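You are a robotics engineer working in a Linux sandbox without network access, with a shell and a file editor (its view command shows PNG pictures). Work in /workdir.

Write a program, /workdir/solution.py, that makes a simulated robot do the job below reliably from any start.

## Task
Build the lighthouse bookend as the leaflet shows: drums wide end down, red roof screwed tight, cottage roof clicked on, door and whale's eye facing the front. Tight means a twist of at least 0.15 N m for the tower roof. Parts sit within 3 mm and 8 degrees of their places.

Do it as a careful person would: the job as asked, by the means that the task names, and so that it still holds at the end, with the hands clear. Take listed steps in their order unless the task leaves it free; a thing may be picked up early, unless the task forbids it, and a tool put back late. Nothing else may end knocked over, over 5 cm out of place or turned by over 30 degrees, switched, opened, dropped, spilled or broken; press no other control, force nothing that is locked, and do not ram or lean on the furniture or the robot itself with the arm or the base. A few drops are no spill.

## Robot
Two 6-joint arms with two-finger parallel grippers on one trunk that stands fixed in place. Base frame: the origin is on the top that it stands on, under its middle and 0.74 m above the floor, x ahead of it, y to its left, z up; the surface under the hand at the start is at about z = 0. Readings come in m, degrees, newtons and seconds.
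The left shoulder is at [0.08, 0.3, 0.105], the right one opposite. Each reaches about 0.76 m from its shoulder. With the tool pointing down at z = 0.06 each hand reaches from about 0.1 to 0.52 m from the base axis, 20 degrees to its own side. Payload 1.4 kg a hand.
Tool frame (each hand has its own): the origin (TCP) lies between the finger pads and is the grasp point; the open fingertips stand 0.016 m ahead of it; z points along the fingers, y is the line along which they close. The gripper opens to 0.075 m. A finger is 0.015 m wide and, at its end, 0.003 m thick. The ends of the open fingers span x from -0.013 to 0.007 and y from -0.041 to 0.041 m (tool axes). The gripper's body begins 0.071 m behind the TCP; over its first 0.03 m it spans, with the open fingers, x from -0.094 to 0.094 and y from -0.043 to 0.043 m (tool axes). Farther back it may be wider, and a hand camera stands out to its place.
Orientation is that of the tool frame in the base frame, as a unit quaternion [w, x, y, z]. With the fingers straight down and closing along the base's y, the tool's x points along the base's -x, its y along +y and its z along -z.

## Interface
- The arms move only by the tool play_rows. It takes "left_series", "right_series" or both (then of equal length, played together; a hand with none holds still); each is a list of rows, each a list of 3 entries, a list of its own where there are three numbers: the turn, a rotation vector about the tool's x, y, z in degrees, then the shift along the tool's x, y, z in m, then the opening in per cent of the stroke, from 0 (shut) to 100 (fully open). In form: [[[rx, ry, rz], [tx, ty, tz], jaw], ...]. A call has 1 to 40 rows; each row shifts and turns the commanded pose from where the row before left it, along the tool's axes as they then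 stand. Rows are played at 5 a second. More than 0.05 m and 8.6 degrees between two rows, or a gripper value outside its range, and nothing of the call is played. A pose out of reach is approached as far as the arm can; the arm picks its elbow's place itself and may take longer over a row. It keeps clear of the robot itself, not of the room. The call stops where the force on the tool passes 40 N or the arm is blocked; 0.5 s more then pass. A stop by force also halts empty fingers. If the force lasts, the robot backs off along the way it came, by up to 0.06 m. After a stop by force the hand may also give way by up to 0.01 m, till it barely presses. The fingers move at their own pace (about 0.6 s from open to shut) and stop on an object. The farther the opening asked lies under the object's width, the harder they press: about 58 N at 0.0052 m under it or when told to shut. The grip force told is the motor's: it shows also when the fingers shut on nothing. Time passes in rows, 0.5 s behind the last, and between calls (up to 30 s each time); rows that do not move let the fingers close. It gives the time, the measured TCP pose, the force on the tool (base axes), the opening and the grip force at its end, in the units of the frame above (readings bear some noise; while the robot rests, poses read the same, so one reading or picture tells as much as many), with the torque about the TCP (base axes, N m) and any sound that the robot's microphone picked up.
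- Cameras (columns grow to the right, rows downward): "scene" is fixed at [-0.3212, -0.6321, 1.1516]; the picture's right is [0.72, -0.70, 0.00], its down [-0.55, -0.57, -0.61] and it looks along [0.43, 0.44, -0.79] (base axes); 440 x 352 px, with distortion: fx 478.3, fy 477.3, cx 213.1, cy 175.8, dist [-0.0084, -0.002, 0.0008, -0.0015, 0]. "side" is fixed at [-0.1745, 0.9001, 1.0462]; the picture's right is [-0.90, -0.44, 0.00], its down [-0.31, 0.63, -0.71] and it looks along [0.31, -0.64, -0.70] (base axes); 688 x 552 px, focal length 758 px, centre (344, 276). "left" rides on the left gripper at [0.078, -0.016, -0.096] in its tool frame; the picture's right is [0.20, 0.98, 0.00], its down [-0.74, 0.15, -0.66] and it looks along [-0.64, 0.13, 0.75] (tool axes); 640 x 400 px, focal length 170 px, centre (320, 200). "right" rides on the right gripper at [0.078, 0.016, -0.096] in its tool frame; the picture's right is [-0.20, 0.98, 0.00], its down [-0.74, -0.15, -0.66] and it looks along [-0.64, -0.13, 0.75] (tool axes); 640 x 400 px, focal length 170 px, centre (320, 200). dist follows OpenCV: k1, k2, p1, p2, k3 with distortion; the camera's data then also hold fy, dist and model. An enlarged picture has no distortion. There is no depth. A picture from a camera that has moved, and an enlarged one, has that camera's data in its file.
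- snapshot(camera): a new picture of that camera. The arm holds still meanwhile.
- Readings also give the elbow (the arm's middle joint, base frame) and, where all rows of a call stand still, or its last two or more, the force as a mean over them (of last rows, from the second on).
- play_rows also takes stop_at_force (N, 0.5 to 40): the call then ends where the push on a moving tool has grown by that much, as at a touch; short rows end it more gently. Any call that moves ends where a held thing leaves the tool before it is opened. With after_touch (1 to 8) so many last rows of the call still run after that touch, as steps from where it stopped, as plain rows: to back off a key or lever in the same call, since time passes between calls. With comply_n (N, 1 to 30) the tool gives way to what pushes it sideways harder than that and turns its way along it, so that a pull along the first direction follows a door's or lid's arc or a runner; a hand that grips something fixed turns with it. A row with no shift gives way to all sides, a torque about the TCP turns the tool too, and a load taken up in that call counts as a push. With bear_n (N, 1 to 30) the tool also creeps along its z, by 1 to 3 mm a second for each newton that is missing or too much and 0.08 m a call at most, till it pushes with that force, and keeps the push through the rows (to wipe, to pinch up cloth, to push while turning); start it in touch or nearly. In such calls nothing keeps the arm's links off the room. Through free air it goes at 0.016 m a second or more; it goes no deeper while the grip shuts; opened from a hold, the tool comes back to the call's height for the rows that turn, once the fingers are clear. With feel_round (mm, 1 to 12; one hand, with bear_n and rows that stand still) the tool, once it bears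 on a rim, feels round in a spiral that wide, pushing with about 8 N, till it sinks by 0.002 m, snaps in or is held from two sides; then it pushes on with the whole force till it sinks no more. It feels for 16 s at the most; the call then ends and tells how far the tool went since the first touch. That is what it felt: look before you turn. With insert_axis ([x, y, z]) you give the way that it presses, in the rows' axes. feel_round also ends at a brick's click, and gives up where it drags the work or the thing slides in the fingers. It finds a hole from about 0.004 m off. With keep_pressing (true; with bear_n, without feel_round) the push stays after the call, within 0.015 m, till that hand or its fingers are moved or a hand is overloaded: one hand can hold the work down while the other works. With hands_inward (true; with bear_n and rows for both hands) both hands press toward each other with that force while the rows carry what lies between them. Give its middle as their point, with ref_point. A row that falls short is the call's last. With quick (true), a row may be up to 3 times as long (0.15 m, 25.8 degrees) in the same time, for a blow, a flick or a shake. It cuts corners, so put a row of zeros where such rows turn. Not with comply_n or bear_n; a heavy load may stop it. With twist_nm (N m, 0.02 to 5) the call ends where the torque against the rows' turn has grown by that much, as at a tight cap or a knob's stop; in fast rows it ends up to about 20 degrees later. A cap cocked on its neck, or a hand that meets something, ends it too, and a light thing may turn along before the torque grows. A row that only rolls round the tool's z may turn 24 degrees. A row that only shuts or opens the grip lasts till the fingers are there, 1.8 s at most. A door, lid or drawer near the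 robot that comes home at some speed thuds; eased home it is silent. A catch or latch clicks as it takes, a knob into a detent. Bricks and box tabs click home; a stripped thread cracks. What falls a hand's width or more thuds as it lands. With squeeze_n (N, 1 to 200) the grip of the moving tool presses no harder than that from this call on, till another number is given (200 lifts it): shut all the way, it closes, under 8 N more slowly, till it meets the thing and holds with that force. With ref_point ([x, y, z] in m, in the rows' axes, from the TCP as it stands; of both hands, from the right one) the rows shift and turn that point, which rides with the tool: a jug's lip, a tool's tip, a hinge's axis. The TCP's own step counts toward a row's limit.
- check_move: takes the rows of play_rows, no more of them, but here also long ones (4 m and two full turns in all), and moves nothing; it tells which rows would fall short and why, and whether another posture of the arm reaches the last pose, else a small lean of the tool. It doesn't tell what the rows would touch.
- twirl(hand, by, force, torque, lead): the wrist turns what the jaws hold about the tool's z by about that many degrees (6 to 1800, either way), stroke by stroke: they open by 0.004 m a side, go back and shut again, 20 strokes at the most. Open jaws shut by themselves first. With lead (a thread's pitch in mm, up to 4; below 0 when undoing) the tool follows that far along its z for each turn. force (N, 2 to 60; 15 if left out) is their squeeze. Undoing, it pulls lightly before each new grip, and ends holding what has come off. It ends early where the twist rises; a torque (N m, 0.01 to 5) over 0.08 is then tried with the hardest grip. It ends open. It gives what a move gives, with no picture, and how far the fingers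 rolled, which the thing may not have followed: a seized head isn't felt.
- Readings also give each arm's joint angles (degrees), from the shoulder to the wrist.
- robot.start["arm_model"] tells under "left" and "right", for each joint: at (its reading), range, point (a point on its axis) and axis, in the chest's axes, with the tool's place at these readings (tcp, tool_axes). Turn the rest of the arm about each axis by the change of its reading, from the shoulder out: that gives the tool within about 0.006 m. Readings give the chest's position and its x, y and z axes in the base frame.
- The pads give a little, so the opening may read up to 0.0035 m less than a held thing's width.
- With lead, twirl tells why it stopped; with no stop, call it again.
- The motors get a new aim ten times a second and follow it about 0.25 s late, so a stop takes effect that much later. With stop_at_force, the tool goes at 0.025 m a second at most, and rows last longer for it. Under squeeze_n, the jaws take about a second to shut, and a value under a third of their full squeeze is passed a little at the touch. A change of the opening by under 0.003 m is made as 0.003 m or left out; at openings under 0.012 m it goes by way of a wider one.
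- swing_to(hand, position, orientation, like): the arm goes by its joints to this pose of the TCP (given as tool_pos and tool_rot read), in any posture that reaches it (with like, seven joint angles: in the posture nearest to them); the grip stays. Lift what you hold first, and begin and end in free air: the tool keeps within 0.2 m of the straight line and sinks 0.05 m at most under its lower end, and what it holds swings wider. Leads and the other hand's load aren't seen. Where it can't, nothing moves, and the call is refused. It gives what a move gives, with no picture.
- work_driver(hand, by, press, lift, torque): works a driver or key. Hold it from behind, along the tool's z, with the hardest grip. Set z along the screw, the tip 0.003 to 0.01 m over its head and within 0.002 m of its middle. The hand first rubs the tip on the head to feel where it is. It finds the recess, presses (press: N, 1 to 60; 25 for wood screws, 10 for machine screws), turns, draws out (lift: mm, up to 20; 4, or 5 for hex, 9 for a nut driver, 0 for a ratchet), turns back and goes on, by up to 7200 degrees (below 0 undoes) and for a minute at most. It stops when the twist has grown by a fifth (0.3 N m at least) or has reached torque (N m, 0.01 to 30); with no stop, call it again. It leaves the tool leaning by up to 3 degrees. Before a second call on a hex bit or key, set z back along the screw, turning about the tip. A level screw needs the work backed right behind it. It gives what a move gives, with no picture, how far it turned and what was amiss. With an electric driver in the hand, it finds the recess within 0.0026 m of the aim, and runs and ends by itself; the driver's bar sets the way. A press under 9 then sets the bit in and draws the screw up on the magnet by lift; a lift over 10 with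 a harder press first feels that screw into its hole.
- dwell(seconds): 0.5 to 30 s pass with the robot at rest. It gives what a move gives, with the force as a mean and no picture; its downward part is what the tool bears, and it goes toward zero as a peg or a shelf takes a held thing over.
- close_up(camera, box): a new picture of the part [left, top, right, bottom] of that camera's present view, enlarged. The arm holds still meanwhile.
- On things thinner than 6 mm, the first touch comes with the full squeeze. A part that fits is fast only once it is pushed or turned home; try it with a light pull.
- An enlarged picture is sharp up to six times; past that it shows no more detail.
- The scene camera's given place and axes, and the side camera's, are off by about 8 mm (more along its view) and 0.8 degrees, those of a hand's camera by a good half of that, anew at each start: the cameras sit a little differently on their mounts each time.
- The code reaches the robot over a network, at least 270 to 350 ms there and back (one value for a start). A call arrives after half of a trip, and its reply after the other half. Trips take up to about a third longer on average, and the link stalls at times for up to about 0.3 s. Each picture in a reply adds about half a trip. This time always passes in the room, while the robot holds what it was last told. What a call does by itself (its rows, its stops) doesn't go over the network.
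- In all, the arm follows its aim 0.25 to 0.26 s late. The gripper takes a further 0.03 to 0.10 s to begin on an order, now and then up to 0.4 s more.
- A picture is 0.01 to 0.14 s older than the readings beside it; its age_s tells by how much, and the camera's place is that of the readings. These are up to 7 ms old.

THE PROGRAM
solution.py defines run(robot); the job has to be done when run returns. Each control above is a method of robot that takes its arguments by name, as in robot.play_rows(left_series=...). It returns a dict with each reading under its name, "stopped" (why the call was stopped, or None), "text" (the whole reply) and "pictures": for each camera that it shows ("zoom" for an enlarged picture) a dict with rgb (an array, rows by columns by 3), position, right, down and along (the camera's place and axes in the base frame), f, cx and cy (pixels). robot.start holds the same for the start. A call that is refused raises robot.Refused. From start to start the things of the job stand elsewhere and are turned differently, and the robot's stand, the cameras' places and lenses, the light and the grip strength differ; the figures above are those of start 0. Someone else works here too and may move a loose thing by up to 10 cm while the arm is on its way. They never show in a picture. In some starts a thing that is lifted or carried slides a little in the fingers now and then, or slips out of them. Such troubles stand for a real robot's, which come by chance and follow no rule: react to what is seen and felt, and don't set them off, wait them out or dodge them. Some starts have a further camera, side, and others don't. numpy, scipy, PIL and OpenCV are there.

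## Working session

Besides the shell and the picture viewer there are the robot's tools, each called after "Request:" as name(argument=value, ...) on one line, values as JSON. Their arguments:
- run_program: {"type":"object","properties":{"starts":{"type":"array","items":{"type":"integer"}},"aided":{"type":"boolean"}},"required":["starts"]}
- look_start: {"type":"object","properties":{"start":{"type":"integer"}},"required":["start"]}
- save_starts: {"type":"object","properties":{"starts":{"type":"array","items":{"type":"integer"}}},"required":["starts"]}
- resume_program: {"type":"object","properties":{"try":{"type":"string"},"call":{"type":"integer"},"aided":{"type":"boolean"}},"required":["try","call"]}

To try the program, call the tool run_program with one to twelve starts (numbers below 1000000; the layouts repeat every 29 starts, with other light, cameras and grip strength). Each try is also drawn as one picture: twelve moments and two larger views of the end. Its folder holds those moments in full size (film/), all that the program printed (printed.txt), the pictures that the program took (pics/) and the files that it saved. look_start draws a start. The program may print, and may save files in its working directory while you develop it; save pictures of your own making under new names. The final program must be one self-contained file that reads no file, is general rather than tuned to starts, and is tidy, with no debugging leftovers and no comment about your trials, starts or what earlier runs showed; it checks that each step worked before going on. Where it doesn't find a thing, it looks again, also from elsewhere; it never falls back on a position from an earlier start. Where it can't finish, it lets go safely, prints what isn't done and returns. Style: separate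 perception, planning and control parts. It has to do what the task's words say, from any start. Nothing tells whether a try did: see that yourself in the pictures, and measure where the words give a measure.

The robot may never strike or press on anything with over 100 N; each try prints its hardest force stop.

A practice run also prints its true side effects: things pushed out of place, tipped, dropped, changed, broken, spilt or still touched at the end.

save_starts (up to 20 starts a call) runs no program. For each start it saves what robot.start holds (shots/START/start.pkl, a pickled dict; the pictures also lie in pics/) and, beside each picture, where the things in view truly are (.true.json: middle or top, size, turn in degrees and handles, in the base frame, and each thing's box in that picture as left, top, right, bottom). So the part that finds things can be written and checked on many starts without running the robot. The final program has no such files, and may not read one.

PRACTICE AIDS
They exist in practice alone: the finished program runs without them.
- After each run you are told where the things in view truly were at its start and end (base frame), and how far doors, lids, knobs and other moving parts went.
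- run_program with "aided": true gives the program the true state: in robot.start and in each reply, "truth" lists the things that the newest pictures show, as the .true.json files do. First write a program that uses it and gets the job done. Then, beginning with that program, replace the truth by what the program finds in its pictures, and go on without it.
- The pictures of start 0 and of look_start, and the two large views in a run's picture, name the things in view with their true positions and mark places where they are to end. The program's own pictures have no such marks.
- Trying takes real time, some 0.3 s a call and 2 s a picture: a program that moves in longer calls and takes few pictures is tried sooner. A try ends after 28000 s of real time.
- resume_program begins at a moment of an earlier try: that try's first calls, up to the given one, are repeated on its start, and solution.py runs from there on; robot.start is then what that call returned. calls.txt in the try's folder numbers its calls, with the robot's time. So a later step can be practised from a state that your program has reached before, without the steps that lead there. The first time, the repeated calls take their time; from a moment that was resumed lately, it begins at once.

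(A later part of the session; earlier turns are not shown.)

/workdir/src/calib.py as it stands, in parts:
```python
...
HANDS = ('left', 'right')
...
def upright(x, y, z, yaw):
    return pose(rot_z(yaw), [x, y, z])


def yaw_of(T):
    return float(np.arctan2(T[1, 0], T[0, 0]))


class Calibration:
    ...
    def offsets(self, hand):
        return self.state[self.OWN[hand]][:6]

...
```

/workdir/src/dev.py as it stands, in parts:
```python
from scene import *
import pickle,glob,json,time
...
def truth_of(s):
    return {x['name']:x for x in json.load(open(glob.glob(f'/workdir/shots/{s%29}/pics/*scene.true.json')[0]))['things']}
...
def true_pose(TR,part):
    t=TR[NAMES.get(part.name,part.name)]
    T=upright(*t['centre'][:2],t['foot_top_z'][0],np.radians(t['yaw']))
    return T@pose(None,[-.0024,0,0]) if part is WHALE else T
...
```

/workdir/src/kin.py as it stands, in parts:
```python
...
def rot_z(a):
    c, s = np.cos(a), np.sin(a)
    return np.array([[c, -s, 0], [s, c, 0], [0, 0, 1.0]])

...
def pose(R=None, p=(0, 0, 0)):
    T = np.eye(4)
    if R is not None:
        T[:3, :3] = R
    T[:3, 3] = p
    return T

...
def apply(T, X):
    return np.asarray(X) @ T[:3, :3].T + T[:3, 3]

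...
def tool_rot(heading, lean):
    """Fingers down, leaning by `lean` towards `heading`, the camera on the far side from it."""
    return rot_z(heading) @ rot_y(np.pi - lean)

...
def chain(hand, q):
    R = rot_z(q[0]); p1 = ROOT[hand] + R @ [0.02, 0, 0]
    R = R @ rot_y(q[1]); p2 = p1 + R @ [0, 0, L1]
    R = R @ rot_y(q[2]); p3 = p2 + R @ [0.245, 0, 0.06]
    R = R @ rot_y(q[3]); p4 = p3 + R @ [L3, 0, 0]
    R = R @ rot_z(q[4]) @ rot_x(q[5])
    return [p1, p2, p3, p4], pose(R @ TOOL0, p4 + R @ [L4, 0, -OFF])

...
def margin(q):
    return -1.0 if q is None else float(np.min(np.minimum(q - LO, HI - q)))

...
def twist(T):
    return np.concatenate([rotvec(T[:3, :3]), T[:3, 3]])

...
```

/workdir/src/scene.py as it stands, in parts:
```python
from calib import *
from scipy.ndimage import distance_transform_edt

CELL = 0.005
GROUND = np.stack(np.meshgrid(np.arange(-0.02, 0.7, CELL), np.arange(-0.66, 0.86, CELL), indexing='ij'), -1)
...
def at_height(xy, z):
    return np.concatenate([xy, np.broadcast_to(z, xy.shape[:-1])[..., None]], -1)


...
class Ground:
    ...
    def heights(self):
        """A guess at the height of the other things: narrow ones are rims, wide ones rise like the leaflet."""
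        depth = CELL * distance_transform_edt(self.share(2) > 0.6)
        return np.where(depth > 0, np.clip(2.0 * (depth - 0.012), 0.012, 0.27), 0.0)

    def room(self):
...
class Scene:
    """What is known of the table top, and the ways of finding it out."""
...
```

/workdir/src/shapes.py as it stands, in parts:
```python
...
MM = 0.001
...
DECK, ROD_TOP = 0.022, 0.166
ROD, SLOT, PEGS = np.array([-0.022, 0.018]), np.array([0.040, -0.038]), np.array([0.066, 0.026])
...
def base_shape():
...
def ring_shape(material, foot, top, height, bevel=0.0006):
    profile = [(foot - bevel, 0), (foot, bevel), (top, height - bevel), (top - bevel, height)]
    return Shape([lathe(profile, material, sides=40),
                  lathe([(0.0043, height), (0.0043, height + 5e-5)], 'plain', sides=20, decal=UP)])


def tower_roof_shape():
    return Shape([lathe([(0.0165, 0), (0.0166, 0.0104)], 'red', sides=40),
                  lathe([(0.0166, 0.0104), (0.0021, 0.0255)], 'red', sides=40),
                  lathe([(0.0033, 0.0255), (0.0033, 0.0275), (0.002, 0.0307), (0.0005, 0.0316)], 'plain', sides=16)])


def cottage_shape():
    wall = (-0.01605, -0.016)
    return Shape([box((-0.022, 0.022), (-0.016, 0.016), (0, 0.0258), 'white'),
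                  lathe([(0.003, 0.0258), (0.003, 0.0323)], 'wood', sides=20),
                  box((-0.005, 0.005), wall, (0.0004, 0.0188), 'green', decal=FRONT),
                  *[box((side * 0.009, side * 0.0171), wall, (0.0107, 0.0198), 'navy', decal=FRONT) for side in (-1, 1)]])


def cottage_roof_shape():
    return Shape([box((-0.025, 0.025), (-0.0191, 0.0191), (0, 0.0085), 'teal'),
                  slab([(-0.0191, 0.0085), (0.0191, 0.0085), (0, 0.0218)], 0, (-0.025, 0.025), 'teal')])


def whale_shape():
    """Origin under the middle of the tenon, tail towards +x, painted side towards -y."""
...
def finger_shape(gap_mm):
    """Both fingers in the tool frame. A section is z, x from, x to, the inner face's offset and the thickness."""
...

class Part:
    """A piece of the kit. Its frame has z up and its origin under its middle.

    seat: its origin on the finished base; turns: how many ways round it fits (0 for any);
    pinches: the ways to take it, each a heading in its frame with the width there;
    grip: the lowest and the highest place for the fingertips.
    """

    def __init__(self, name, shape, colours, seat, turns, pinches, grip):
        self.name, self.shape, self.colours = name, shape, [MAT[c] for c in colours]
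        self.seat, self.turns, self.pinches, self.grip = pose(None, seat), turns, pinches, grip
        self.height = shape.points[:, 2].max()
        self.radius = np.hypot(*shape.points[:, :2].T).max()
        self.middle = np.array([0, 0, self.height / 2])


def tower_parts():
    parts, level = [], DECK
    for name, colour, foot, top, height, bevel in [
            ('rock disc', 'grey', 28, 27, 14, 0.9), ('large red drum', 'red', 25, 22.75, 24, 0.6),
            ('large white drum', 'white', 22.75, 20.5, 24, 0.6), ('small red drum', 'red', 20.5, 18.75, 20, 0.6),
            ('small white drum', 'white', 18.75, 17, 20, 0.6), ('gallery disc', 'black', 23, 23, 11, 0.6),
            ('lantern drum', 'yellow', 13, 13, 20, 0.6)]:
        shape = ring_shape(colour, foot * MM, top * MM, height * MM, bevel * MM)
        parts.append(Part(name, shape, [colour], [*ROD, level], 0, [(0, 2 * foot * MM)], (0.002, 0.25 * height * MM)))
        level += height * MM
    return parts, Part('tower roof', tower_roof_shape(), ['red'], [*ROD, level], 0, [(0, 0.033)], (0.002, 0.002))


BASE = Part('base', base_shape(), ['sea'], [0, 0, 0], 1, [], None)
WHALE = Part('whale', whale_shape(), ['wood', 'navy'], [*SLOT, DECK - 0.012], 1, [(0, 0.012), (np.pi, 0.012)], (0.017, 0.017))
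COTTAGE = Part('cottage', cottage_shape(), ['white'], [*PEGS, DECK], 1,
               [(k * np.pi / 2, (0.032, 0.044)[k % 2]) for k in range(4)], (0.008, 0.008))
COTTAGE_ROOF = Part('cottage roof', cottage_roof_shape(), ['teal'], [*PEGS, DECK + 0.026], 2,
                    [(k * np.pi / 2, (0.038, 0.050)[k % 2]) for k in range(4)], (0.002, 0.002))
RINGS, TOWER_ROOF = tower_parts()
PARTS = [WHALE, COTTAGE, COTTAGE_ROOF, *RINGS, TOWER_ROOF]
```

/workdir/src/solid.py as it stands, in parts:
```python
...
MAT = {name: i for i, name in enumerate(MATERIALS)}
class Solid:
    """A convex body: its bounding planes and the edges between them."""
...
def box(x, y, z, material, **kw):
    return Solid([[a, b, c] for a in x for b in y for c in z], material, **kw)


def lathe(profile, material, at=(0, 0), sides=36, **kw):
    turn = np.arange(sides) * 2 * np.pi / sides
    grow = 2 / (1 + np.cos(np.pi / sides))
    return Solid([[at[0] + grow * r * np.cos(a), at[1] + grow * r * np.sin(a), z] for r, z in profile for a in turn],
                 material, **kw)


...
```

View /workdir/tmp/o.png

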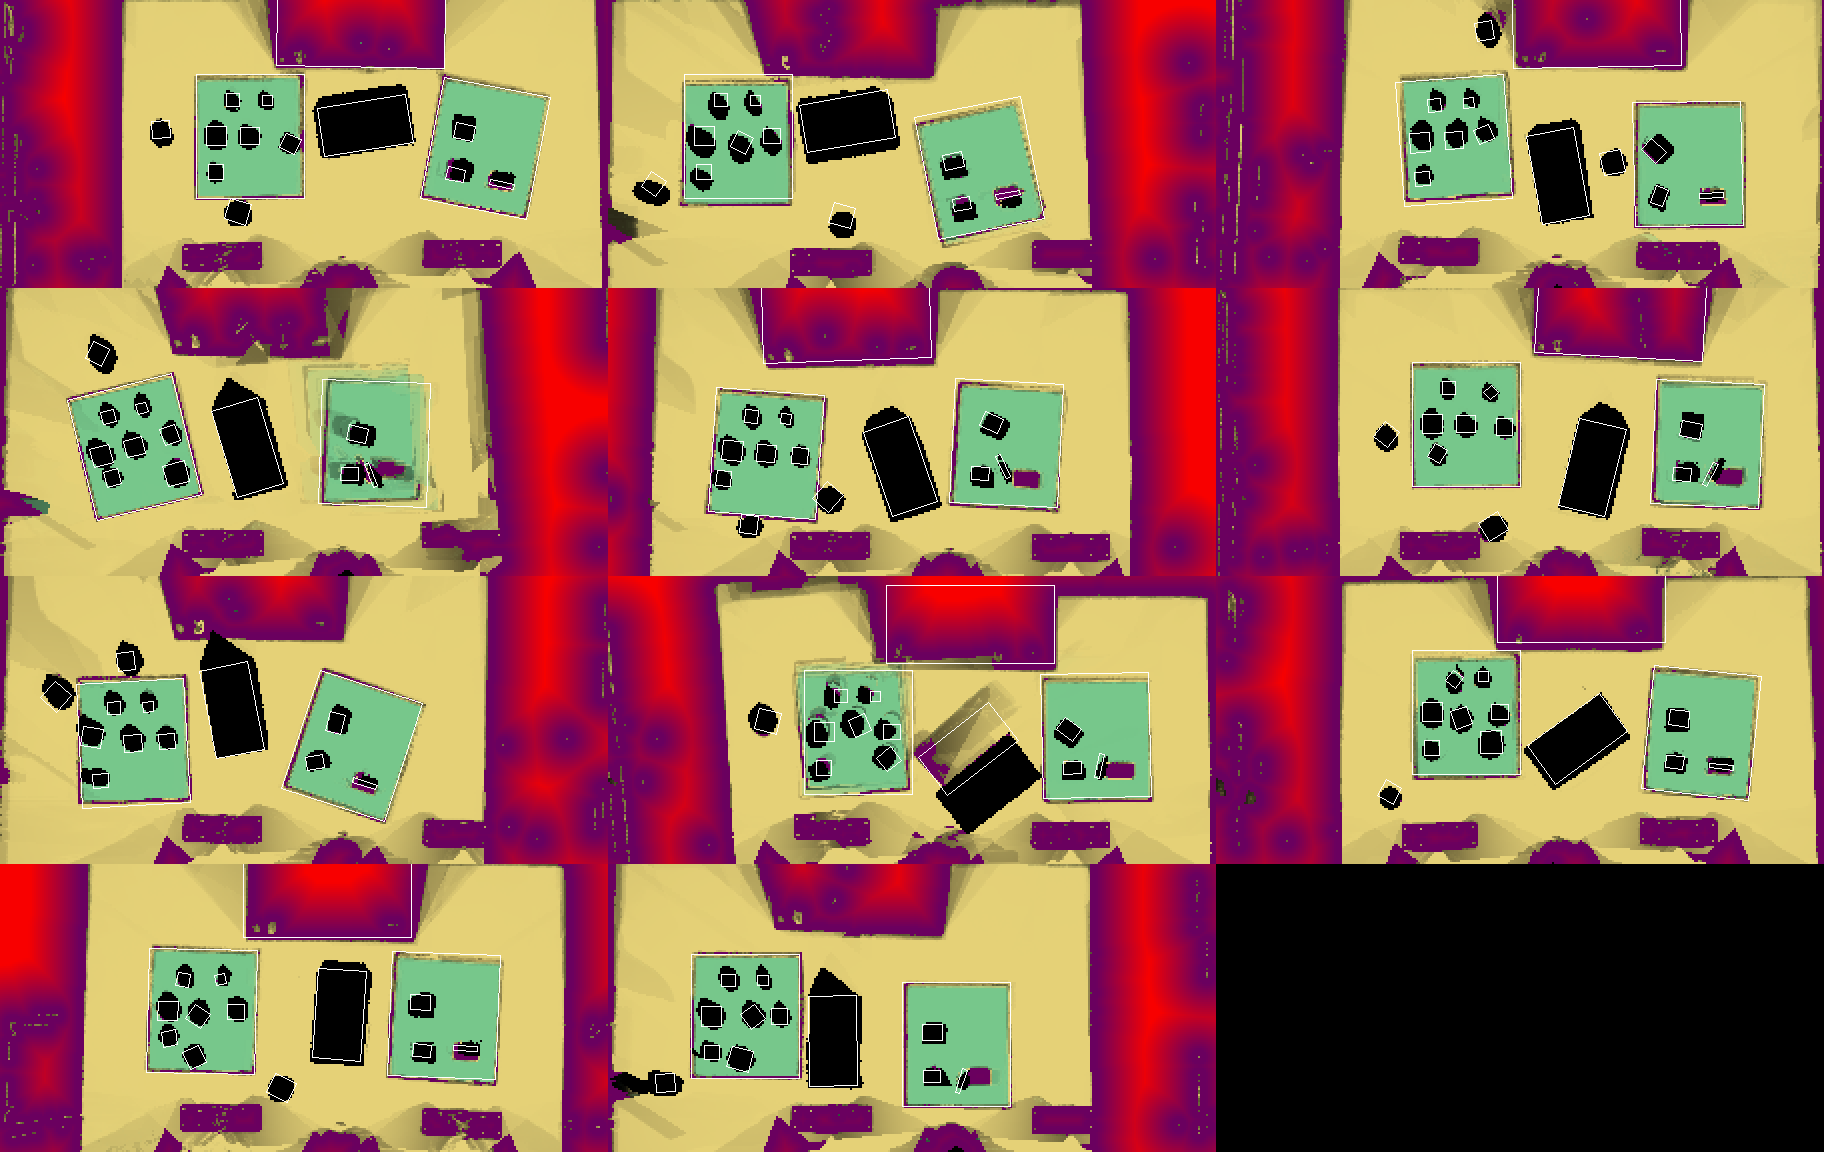

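```bash
cd /workdir; python - <<'E'
s=open('src/scene.py').read()
s=s.replace('''        depth = CELL * distance_transform_edt(self.share(2) > 0.6)
        return np.where(depth > 0, np.clip(2.0 * (depth - 0.012), 0.012, 0.27), 0.0)
''','''        taken = self.share(2) > 0.55
        depth = CELL * distance_transform_edt(binary_fill_holes(binary_opening(taken, iterations=4)) | taken)
        return np.where(taken | (depth > 0), np.clip(2.0 * (depth - 0.012) * (GROUND[..., 0] > 0.12), 0.012, 0.27), 0.0)
''').replace("import distance_transform_edt","import binary_fill_holes, binary_opening, distance_transform_edt")
open('src/scene.py','w').write(s)
E
cat > src/plan.py <<'E'
from scene import *
from collections import namedtuple

STEPS = 24
STEP = 2 * np.pi / STEPS
LEANS = np.radians(np.arange(-35, 41, 5))
PAD = np.array([0, 0, 0.010])
TRAVEL = np.radians([0, -25, 10, 84, 0, 0])
PARKED = {'left': TRAVEL + [1.05, 0, 0, 0, 0, 0], 'right': TRAVEL - [1.05, 0, 0, 0, 0, 0]}
OPEN = 0.075

Grasp = namedtuple('Grasp', 'hand lean step')
Leg = namedtuple('Leg', 'cost grasp goal')


def raised(T, height):
    return pose(T[:3, :3], T[:3, 3] + height * UP)


def grip_pose(part, lean, step):
    """The tool's pose in the part's frame, with the pads on the part's axis."""
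    R = tool_rot(step * STEP, lean)
    drop = -((finger_shape(0).points - PAD) @ R[2]).min()
    return pose(R, (part.tips + drop) * UP - R @ PAD)


def opening(part, step):
    return min(OPEN, part.width(step * STEP) + 0.018)


def threading_height(part):
    """How far above its seat a part is clear of what it is to go on or in."""
    if part in (*RINGS, TOWER_ROOF):
        return ROD_TOP - part.seat[2, 3]
    return 0.007 if part is COTTAGE_ROOF else 0.012


def release_height(part, lean):
    """How far above its seat a part is let go: the rod must stay short of the palm."""
    if part not in RINGS:
        return 0.0
    palm = grip_pose(part, lean, 0)[2, 3] + 0.054 / np.cos(lean)
    return max(0.0, ROD_TOP - part.seat[2, 3] - palm)


class Body:
    """Convex solids, for distances to points."""

    def __init__(self, solids):
        self.planes = np.vstack([solid.planes for solid in solids]).astype(np.float32)
        self.firsts = np.cumsum([0] + [len(solid.planes) for solid in solids[:-1]])
        self.points = np.vstack([solid.points for solid in solids])
        self.low, self.high = self.points.min(0) - 0.04, self.points.max(0) + 0.04

    def distance(self, T, points):
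        """The least distance of the points from the body at pose T, up to 0.04 m."""
        local = (points - T[:3, 3]) @ T[:3, :3]
        local = local[((local > self.low) & (local < self.high)).all(1)].astype(np.float32)
        if not len(local):
            return 0.04
        heights = self.planes[:, :3] @ local.T + self.planes[:, 3:]
        return min(0.04, min(part.max(0).min() for part in np.split(heights, self.firsts[1:])))


@lru_cache(maxsize=None)
def hand_body(hand, gap_mm):
    y = -0.018 if hand == 'left' else 0.018
    stalk = [(x + dx, b + dy, z + dz) for x, b, z in ((-0.017, 0, -0.124), (0.085, y, -0.105))
             for dx, dy, dz in ((0, 0.005, 0.005), (0, -0.005, 0.005), (0, 0.005, -0.005), (0, -0.005, -0.005))]
    return Body([*finger_shape(gap_mm).solids, box((-0.096, 0.007), (-0.043, 0.043), (-0.095, -0.064), 'black'),
                 lathe([(0.032, -0.23), (0.032, -0.09)], 'black', (-0.044, 0), 8), Solid(stalk, 'black'),
                 box((0.072, 0.098), (y - 0.014, y + 0.014), (-0.119, -0.091), 'black')])


@lru_cache(maxsize=None)
def part_body(part):
    return Body([Solid(part.shape.points, 'plain', edges=False) if part.turns
                 else lathe([(part.radius, 0), (part.radius, part.height)], 'plain', sides=12)])


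@lru_cache(maxsize=None)
def skin(part):
    """Points all over a part's surface, about 5 mm apart."""
    points = []
    for solid in part.shape.solids:
        low, high = solid.points.min(0), solid.points.max(0)
        if (high - low).min() > 0.001:
            grid = np.meshgrid(*[np.linspace(a, b, int((b - a) / 0.006) + 2) for a, b in zip(low, high)])
            grid = np.stack(grid, -1).reshape(-1, 3)
            heights = grid @ solid.planes[:, :3].T + solid.planes[:, 3]
            height, face = heights.max(1), heights.argmax(1)
            points.append((grid - height[:, None] * solid.planes[face, :3])[np.abs(height) < 0.003])
    return np.vstack(points)


def segment_distance(points, a, b):
    run = np.subtract(b, a)
    offset = points - a
    return np.linalg.norm(offset - np.clip(offset @ run / (run @ run), 0, 1)[:, None] * run, axis=1).min()


class Space:
    """What a hand has to keep clear of: the known things but the given ones, the ground and the robot itself."""

    def __init__(self, scene, but=()):
        self.calibration = scene.calibration
        heights = scene.ground.heights()
        cells = at_height(GROUND, heights)
        self.rims = cells[(heights > 0) & (heights < 0.015)]
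        self.things = np.vstack([cells[::2, ::2][heights[::2, ::2] >= 0.015],
                                 *[apply(T, skin(part)) for part, T in scene.poses.items() if part not in but]])

    def around(self, place, radius=0.26):
        near = copy(self)
        near.things, near.rims = (points[np.linalg.norm(points[:, :2] - place[:2], axis=1) < radius]
                                  for points in (self.things, self.rims))
        return near

    def strain(self, hand, q):
        """A cost for joints near their limits and for a hand near the robot itself; inf where the arm can't go."""
        slack = -1.0 if q is None else margin(q - self.calibration.offsets(hand))
        if slack < 0.04 or q[2] < -1.15:
            return np.inf
        (shoulder, elbow, _, _), T = chain(hand, q)
        points = apply(T, hand_body(hand, 66).points)
        own = min(segment_distance(points, ROOT[hand] * [1, 1, 0], ROOT[hand] + 0.02 * UP) - 0.083,
                  segment_distance(points, shoulder, elbow) - 0.07, segment_distance(points, [0, 0, 0], UP) - 0.078)
        if own < 0:
            return np.inf
        return max(0, 1 - slack / 0.2) ** 2 + max(0, 1 - own / 0.02) ** 2 + max(0, -0.75 - q[2]) * 2

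    def clearance(self, hand, T, gap, held=None):
        clear = hand_body(hand, round(gap / MM)).distance(T, self.things)
        return min(clear, part_body(held[0]).distance(T @ held[1], self.things)) if held else clear

    def cost(self, hand, T, gap, rises):
        """A cost for working with the hand at this pose and at these heights above it."""
        cost = 0.0
        for rise in (*rises[::-1], 0.0):
            cost = max(cost, self.strain(hand, ik(hand, raised(T, rise))))
            if cost == np.inf:
                return cost
        body = hand_body(hand, round(gap / MM))
        clear = min(self.clearance(hand, raised(T, rise), gap) for rise in (0.0, *rises))
        behind = apply(T, body.points[body.points[:, 2] < -0.03])[:, 2].min() - 0.008
        if min(clear, behind) < 0.002:
            return np.inf
        rims = max(0.0, body.distance(T, self.rims))
        return cost + 3 * max(0, 1 - min(clear, behind) / 0.018) ** 2 + 2 * max(0, 1 - rims / 0.01) ** 2


def posture_cost(hand, T, lean):
    """Prefers a slight lean, with the hand in line with its arm."""
    turn = np.arctan2(*(T[:2, 3] - ROOT[hand][:2])[::-1]) - yaw_of(T) + np.pi
    return 0.6 * (lean - 0.2) ** 2 + 0.08 * (1 - np.cos(turn))


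class Planner:
    """Chooses how each part is taken, carried and set down."""

    def __init__(self, scene):
        self.scene = scene
        self.failed = []

    def costs(self, part, P, on_base, hands=HANDS, any_way=False):
        """For a part at pose P, the cost of each hand, lean and heading."""
        table = np.full((len(HANDS), len(LEANS), STEPS), np.inf)
        space = Space(self.scene, but=[part]).around(P[:3, 3])
        if on_base and not part.turns:
            space = Space(self.scene, but=[part, BASE, *RINGS]).around(P[:3, 3])
            space.things = np.vstack([space.things, apply(self.scene.poses[BASE], skin(BASE)[skin(BASE)[:, 0] < -0.09])])
        for h, l, step in np.ndindex(table.shape):
            hand, lean = HANDS[h], LEANS[l]
            if hand in hands and (any_way or part.width(step * STEP)):
                low = release_height(part, lean) if on_base else 0.0
                top = threading_height(part) + 0.015 if on_base else 0.05
                T = raised(P, low) @ grip_pose(part, lean, step)
                gap = opening(part, 0 if any_way else step) - 0.008 * on_base
                table[h, l, step] = space.cost(hand, T, gap, (top - low,)) + posture_cost(hand, T, lean)
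                table[h, l, step] += sum(2.0 for who, F in self.failed if who == hand and pose_gap(F, T) < 0.03)
        return table

    def spots(self, part):
        """Free places, well apart and within reach, where a part may be set down on its way."""
        room, level = self.scene.ground.room()
        taken = np.vstack([apply(T, skin(other))[::7, :2] for other, T in self.scene.poses.items() if other is not part])
        room = np.minimum(room, cKDTree(taken).query(GROUND)[0])
        reach = np.array([np.linalg.norm(GROUND - ROOT[hand][:2], axis=2) for hand in HANDS])
        found = []
        for badness in (np.abs(reach - 0.33).max(0), np.abs(reach[0] - 0.33), np.abs(reach[1] - 0.33)):
            score = np.where((room > part.radius + 0.012) & (GROUND[..., 0] > 0.13), np.minimum(room, 0.07) - 0.25 * badness, -1)
            for _ in range(3):
                for spot in found:
                    score[np.linalg.norm(GROUND - spot[:2], axis=2) < 0.07] = -1
                cell = np.unravel_index(score.argmax(), score.shape)
                if score[cell] > -1:
                    found.append(np.array([*GROUND[cell], level[cell]]))
        return found

    def seat(self, part):
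        return self.scene.poses[BASE] @ part.seat

    def next_leg(self, part, hands=HANDS):
        """The best way to take the part now, and where to: its seat, or a spot from which the seat can be reached."""
        P, seat = self.scene.poses[part], self.seat(part)
        take, put = self.costs(part, P, False, hands), self.costs(part, seat, True)
        best = best_leg(take, put, seat, part.symmetry(STEPS))
        if best.cost > 2.0:
            ways = np.array([0.0 if part.width(step * STEP) else np.inf for step in range(STEPS)])
            for spot in self.spots(part):
                stop = self.costs(part, pose(None, spot), False, any_way=True)
                for turn in range(STEPS if part.turns else 1):
                    there = np.roll(stop, -turn, 2) + ways
                    first = best_leg(take, there, upright(*spot, turn * STEP), part.symmetry(STEPS))
                    cost = first.cost + best_leg(there, put, seat, part.symmetry(STEPS)).cost + 1.2
                    if cost < best.cost:
                        best = first._replace(cost=cost)
        return best if best.cost < np.inf else None

    def route(self, hand, start, goal, gap, but=()):
        """Joint waypoints from one posture to another, drawn up towards the travel posture as far as things require."""
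        space, held = Space(self.scene, but), self.scene.held.get(hand)

        def room(q):
            (_, _, forearm, wrist), T = chain(hand, q)
            arm = min(0.04, segment_distance(space.things, forearm, wrist) - 0.04)
            return min(space.clearance(hand, T, gap, held), arm, T[2, 3] - 0.02) - 0.02 * (space.strain(hand, q) == np.inf)

        def drawn(q, share):
            return q + share * (TRAVEL - q) * [0, 1, 1, 1, 1, 0]

        def lifted(q, height):
            higher = ik(hand, raised(fk(hand, q), height))
            return q if margin(higher) < 0.1 else higher

        def exits(q):
            return [[q], *[[q, lifted(q, 0.04), drawn(lifted(q, 0.04), share)] for share in (0.0, 0.5, 1.0)]]

        ends, best = (room(start), room(goal)), (np.inf, None)
        routes = [out + back[::-1] for out in exits(start) for back in exits(goal)]
        for route in sorted(routes, key=route_length):
            cost, along, total = route_length(route), 0.0, route_length(route)
            for a, b in zip(route, route[1:]):
                length = route_length([a, b])
                for share in np.linspace(0, 1, int(length / 0.02) + 2)[1:]:
                    here = along + share * length
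                    needed = min(0.03, ends[0] + 0.15 * here, ends[1] + 0.15 * (total - here)) - 0.002
                    cost += 300 * max(0.0, needed - room(a + share * (b - a))) if cost < best[0] else 0.0
                along += length
            if cost < best[0]:
                best = (cost, route)
        return best[1]


def pose_gap(A, B):
    return float(np.linalg.norm(twist(inv(A) @ B) * [0.1, 0.1, 0.1, 1, 1, 1]))


def route_length(route):
    return float(np.linalg.norm(np.diff(route, axis=0) * [0.35, 0.35, 0.3, 0.2, 0.2, 0.1], axis=1).sum())


def best_leg(take, put, goal, shifts):
    """The cheapest pair of taking and putting with one hand and lean; `shifts` are the part's equivalent turns."""
    total = np.array([take + np.roll(put, -shift, 2) for shift in shifts])
    s, h, l, step = np.unravel_index(total.argmin(), total.shape)
    return Leg(total.min(), Grasp(HANDS[h], LEANS[l], int(step)), goal @ pose(rot_z(shifts[s] * STEP)))
E
python - <<'E'
s=open('/workdir/src/plan.py').read()
s=s.replace("from collections import namedtuple\n","from collections import namedtuple\nfrom copy import copy\nfrom scipy.spatial import cKDTree\n")
open('/workdir/src/plan.py','w').write(s)
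s=open('/workdir/src/shapes.py').read()
a=s.index('class Part:')
s=s[:a]+'''class Part:
    """A piece of the kit. Its frame has z up and its origin under its middle.

    seat: its origin on the finished base; turns: how many ways round it fits (0 for any);
    widths: across and along it, where it may be pinched; tips: the height of the fingertips on it.
    """

    def __init__(self, name, shape, colours, seat, turns, widths, tips):
        self.name, self.shape, self.colours = name, shape, [MAT[c] for c in colours]
        self.seat, self.turns, self.widths, self.tips = pose(None, seat), turns, widths, tips
        self.height = shape.points[:, 2].max()
        self.radius = np.hypot(*shape.points[:, :2].T).max()
        self.middle = np.array([0, 0, self.height / 2])

    def width(self, heading):
        """The width between the fingers of a hand with this heading, or 0 where it can't be pinched so."""
        quarters = heading / (np.pi / 2)
        if not self.turns:
            return self.widths[0]
        return self.widths[round(quarters) % 2] if abs(quarters - round(quarters)) < 0.1 else 0.0

    def symmetry(self, steps):
        """The turns that leave it as it is, in so many steps to the circle."""
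        return range(0, steps, steps // self.turns if self.turns else 1)


def tower_parts():
    parts, level = [], DECK
    for name, colour, foot, top, height, bevel in [
            ('rock disc', 'grey', 28, 27, 14, 0.9), ('large red drum', 'red', 25, 22.75, 24, 0.6),
            ('large white drum', 'white', 22.75, 20.5, 24, 0.6), ('small red drum', 'red', 20.5, 18.75, 20, 0.6),
            ('small white drum', 'white', 18.75, 17, 20, 0.6), ('gallery disc', 'black', 23, 23, 11, 0.6),
            ('lantern drum', 'yellow', 13, 13, 20, 0.6)]:
        shape = ring_shape(colour, foot * MM, top * MM, height * MM, bevel * MM)
        parts.append(Part(name, shape, [colour], [*ROD, level], 0, [2 * foot * MM], max(2.5, height / 2 - 4) * MM))
        level += height * MM
    return parts, Part('tower roof', tower_roof_shape(), ['red'], [*ROD, level], 0, [0.033], 0.002)


BASE = Part('base', base_shape(), ['sea'], [0, 0, 0], 1, None, None)
WHALE = Part('whale', whale_shape(), ['wood', 'navy'], [*SLOT, DECK - 0.012], 1, [0.012, 0.0], 0.018)
COTTAGE = Part('cottage', cottage_shape(), ['white'], [*PEGS, DECK], 1, [0.032, 0.044], 0.009)
COTTAGE_ROOF = Part('cottage roof', cottage_roof_shape(), ['teal'], [*PEGS, DECK + 0.026], 2, [0.038, 0.050], 0.002)
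RINGS, TOWER_ROOF = tower_parts()
PARTS = [WHALE, COTTAGE, COTTAGE_ROOF, *RINGS, TOWER_ROOF]
'''
open('/workdir/src/shapes.py','w').write(s)
s=open('/workdir/src/dev.py').read().replace('from scene import *','from plan import *')
s+='''
def true_scene(s):
    TR=truth_of(s); sc=Scene(); sc.poses={p:true_pose(TR,p) for p in [BASE]+PARTS}
    v=sc.ground.votes; v[0]=1
    for n,t in TR.items():
        if 'tray' in n or 'leaflet' in n:
            T=upright(*t['centre'][:2],0,np.radians(t.get('yaw',0))); L=apply(inv(T),at_height(GROUND,0.0)); d=np.maximum(np.abs(L[...,0])-t['size'][0]/2,np.abs(L[...,1])-t['size'][1]/2)
            v[:,d<0]=np.array([0,0,1.])[:,None]
            if 'tray' in n: v[:,d<-.008]=np.array([0,1.,0])[:,None]
    return sc
'''
open('/workdir/src/dev.py','w').write(s)
E
cat > t_plan.py <<'E'
import sys; sys.path.insert(0,'src')
from dev import *
for s in ([int(a) for a in sys.argv[1:]] or range(29)):
    sc=true_scene(s); pl=Planner(sc); o=[]; t0=time.time()
    for p in PARTS:
        w=''
        for k in range(3):
            leg=pl.next_leg(p)
            if leg is None: w+='NONE'; break
            w+='%s%d(%.1f)'%(leg.grasp.hand[0].upper(),round(np.degrees(leg.grasp.lean)),leg.cost); sc.poses[p]=leg.goal
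            if np.linalg.norm(leg.goal[:3,3]-pl.seat(p)[:3,3])<1e-3: break
            w+='>'
        sc.poses[p]=pl.seat(p); sc.seated.append(p); o.append(w)
    print(s,'%.0fs'%(time.time()-t0),' '.join(o),flush=True)
E
export OMP_NUM_THREADS=1 OPENBLAS_NUM_THREADS=1; (python t_plan.py $(seq 0 14) > tmp/a.txt 2>&1 & python t_plan.py $(seq 15 28) > tmp/b.txt 2>&1; wait); cat tmp/a.txt tmp/b.txt
```

```text
0 2s R10(1.5) R10(1.1) R5(0.9) R40(1.0) L35(0.2) L35(0.2) R20(0.1) L35(0.2) L35(0.2) L35(0.2) L35(0.2)
1 2s R10(1.6) R20(1.2) R10(0.9) R20(0.0) L25(0.1) L25(0.1) R25(0.1) L25(0.1) L25(0.1) L25(0.1) L25(0.1)
2 2s R5(1.4) R-10(1.5) R-5(1.1) R20(0.1) L20(0.1) L20(0.1) L20(0.1) L20(0.1) R20(0.0) L20(0.1) L20(0.1)
3 4s L15(1.5) L5(0.9) L5(0.9) R35(1.4)>L20(0.0) L20(0.0) L20(0.0) L20(0.1) L20(0.0) L20(0.0) L20(0.0) L20(0.0)
4 2s R15(1.5) R0(0.9) R15(0.9) L-20(1.0) L25(0.1) L25(0.1) L25(0.1) L25(0.1) R20(0.0) L25(0.1) L20(0.1)
5 2s R5(1.4) R5(1.0) R5(0.9) L20(0.0) L20(0.0) L20(0.0) L20(0.0) L20(0.0) L35(0.2) L20(0.0) L20(0.0)
6 2s R20(1.3) R15(0.9) R15(0.9) R20(0.0) L35(0.2) L35(0.2) R25(0.1) L35(0.2) L35(0.2) L35(0.2) L35(0.2)
7 4s R-20(2.3) R15(1.4) R5(0.9) R25(0.1) L25(0.1) L25(0.1) R25(0.1) L25(0.1) R20(0.0) L25(0.1) L25(0.1)
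8 3s L0(2.1) L5(0.8) L5(0.9) L20(0.0) L20(0.0) L20(0.0) L20(0.1) L20(0.0) L30(0.2) L20(0.0) L20(0.0)
9 2s R5(1.5) R-5(1.0) R0(0.9) R20(0.0) L20(0.1) L20(0.1) L20(0.0) L20(0.1) R20(0.1) L20(0.0) L20(0.0)
10 5s L10(1.5) L-10(2.2) L15(2.2) L20(0.2) L20(0.3) L20(0.3) L20(0.3) L25(0.2) L25(0.1) L25(0.1) L25(0.1)
11 3s R15(2.7)>L20(1.3) L5(0.8) R5(0.9) R40(0.8) L20(0.0) L20(0.0) L20(0.0) L20(0.0) L20(0.1) L20(0.0) L20(0.0)
12 2s L10(1.5) L10(0.9) L10(0.9) L20(0.0) L20(0.0) L20(0.0) L20(0.0) L20(0.0) L20(0.0) L20(0.0) L20(0.0)
13 2s R20(1.3) R25(0.8) R10(0.9) L25(0.1) L25(0.1) L25(0.1) L25(0.1) L25(0.1) L25(0.1) L25(0.1) L25(0.1)
14 2s L10(1.4) L25(1.0) L5(0.9) L20(0.1) L20(0.0) L20(0.0) L20(0.0) L20(0.0) L20(0.0) L20(0.0) L20(0.0)
15 2s R-10(1.6) R20(1.1) R5(0.9) R20(0.0) L30(0.1) L30(0.1) R25(0.1) L30(0.1) L30(0.1) L30(0.1) L30(0.1)
16 2s L10(1.4) L5(0.9) L5(1.0) L20(0.0) L20(0.0) L20(0.0) L20(0.0) L20(0.0) L25(0.1) L20(0.0) L20(0.0)
17 2s R0(1.7) R5(0.8) R5(0.9) R15(0.1) L40(0.5) R30(0.1) R20(0.0) R40(0.3) R20(0.0) R30(0.1) L40(0.3)
18 3s R10(2.5)>L20(1.3) L5(0.9) L5(0.9) L25(0.1) L20(0.0) L20(0.0) L20(0.0) L20(0.0) L20(0.0) L20(0.0) L20(0.0)
19 3s R-15(2.0) R15(1.1) R5(0.9) L20(0.0) L20(0.0) L20(0.0) L20(0.0) L20(0.1) R20(0.0) L20(0.0) L20(0.0)
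20 2s L5(1.4) L5(0.9) L5(0.9) L15(0.1) L20(0.0) L20(0.0) L20(0.0) L20(0.0) L15(0.1) L20(0.0) L20(0.0)
21 2s R5(1.5) R20(0.9) R5(0.9) L25(0.1) L25(0.1) L25(0.1) L25(0.1) L25(0.1) L25(0.4) L25(0.1) L25(0.1)
22 2s R5(1.4) R5(0.8) R5(0.9) R35(1.1) R30(0.1) R20(0.0) R20(0.0) R25(0.1) R20(0.1) R20(0.0) R30(0.1)
23 2s R5(1.5) R20(0.8) R15(0.9) L20(0.1) L20(0.0) L20(0.0) L20(0.0) L20(0.0) L20(0.3) L20(0.0) L20(0.0)
24 2s R20(1.3) R20(1.0) R5(0.8) R20(0.0) L30(0.1) L30(0.1) R25(0.1) L30(0.1) L30(0.1) L30(0.1) L30(0.1)
25 2s L5(1.4) L0(0.9) L5(0.9) L20(0.1) L20(0.0) L20(0.0) L20(0.0) L20(0.0) L20(0.0) L20(0.0) L20(0.0)
26 4s L10(1.4) L0(0.9) L5(0.9) R40(1.5)>L20(0.0) L20(0.0) L20(0.0) L20(0.0) L20(0.0) L20(0.0) L20(0.0) L20(0.0)
27 6s R25(4.8)>L-25(3.5) L-25(2.2) R40(1.3) L20(0.1) L20(0.0) L20(0.0) L20(0.0) L20(0.0) L20(0.0) L20(0.0) L20(0.0)
28 2s L10(1.4) L-5(1.0) L5(1.0) L20(0.0) L20(0.0) L20(0.0) L20(0.0) L20(0.0) L20(0.0) L20(0.0) L20(0.0)
```

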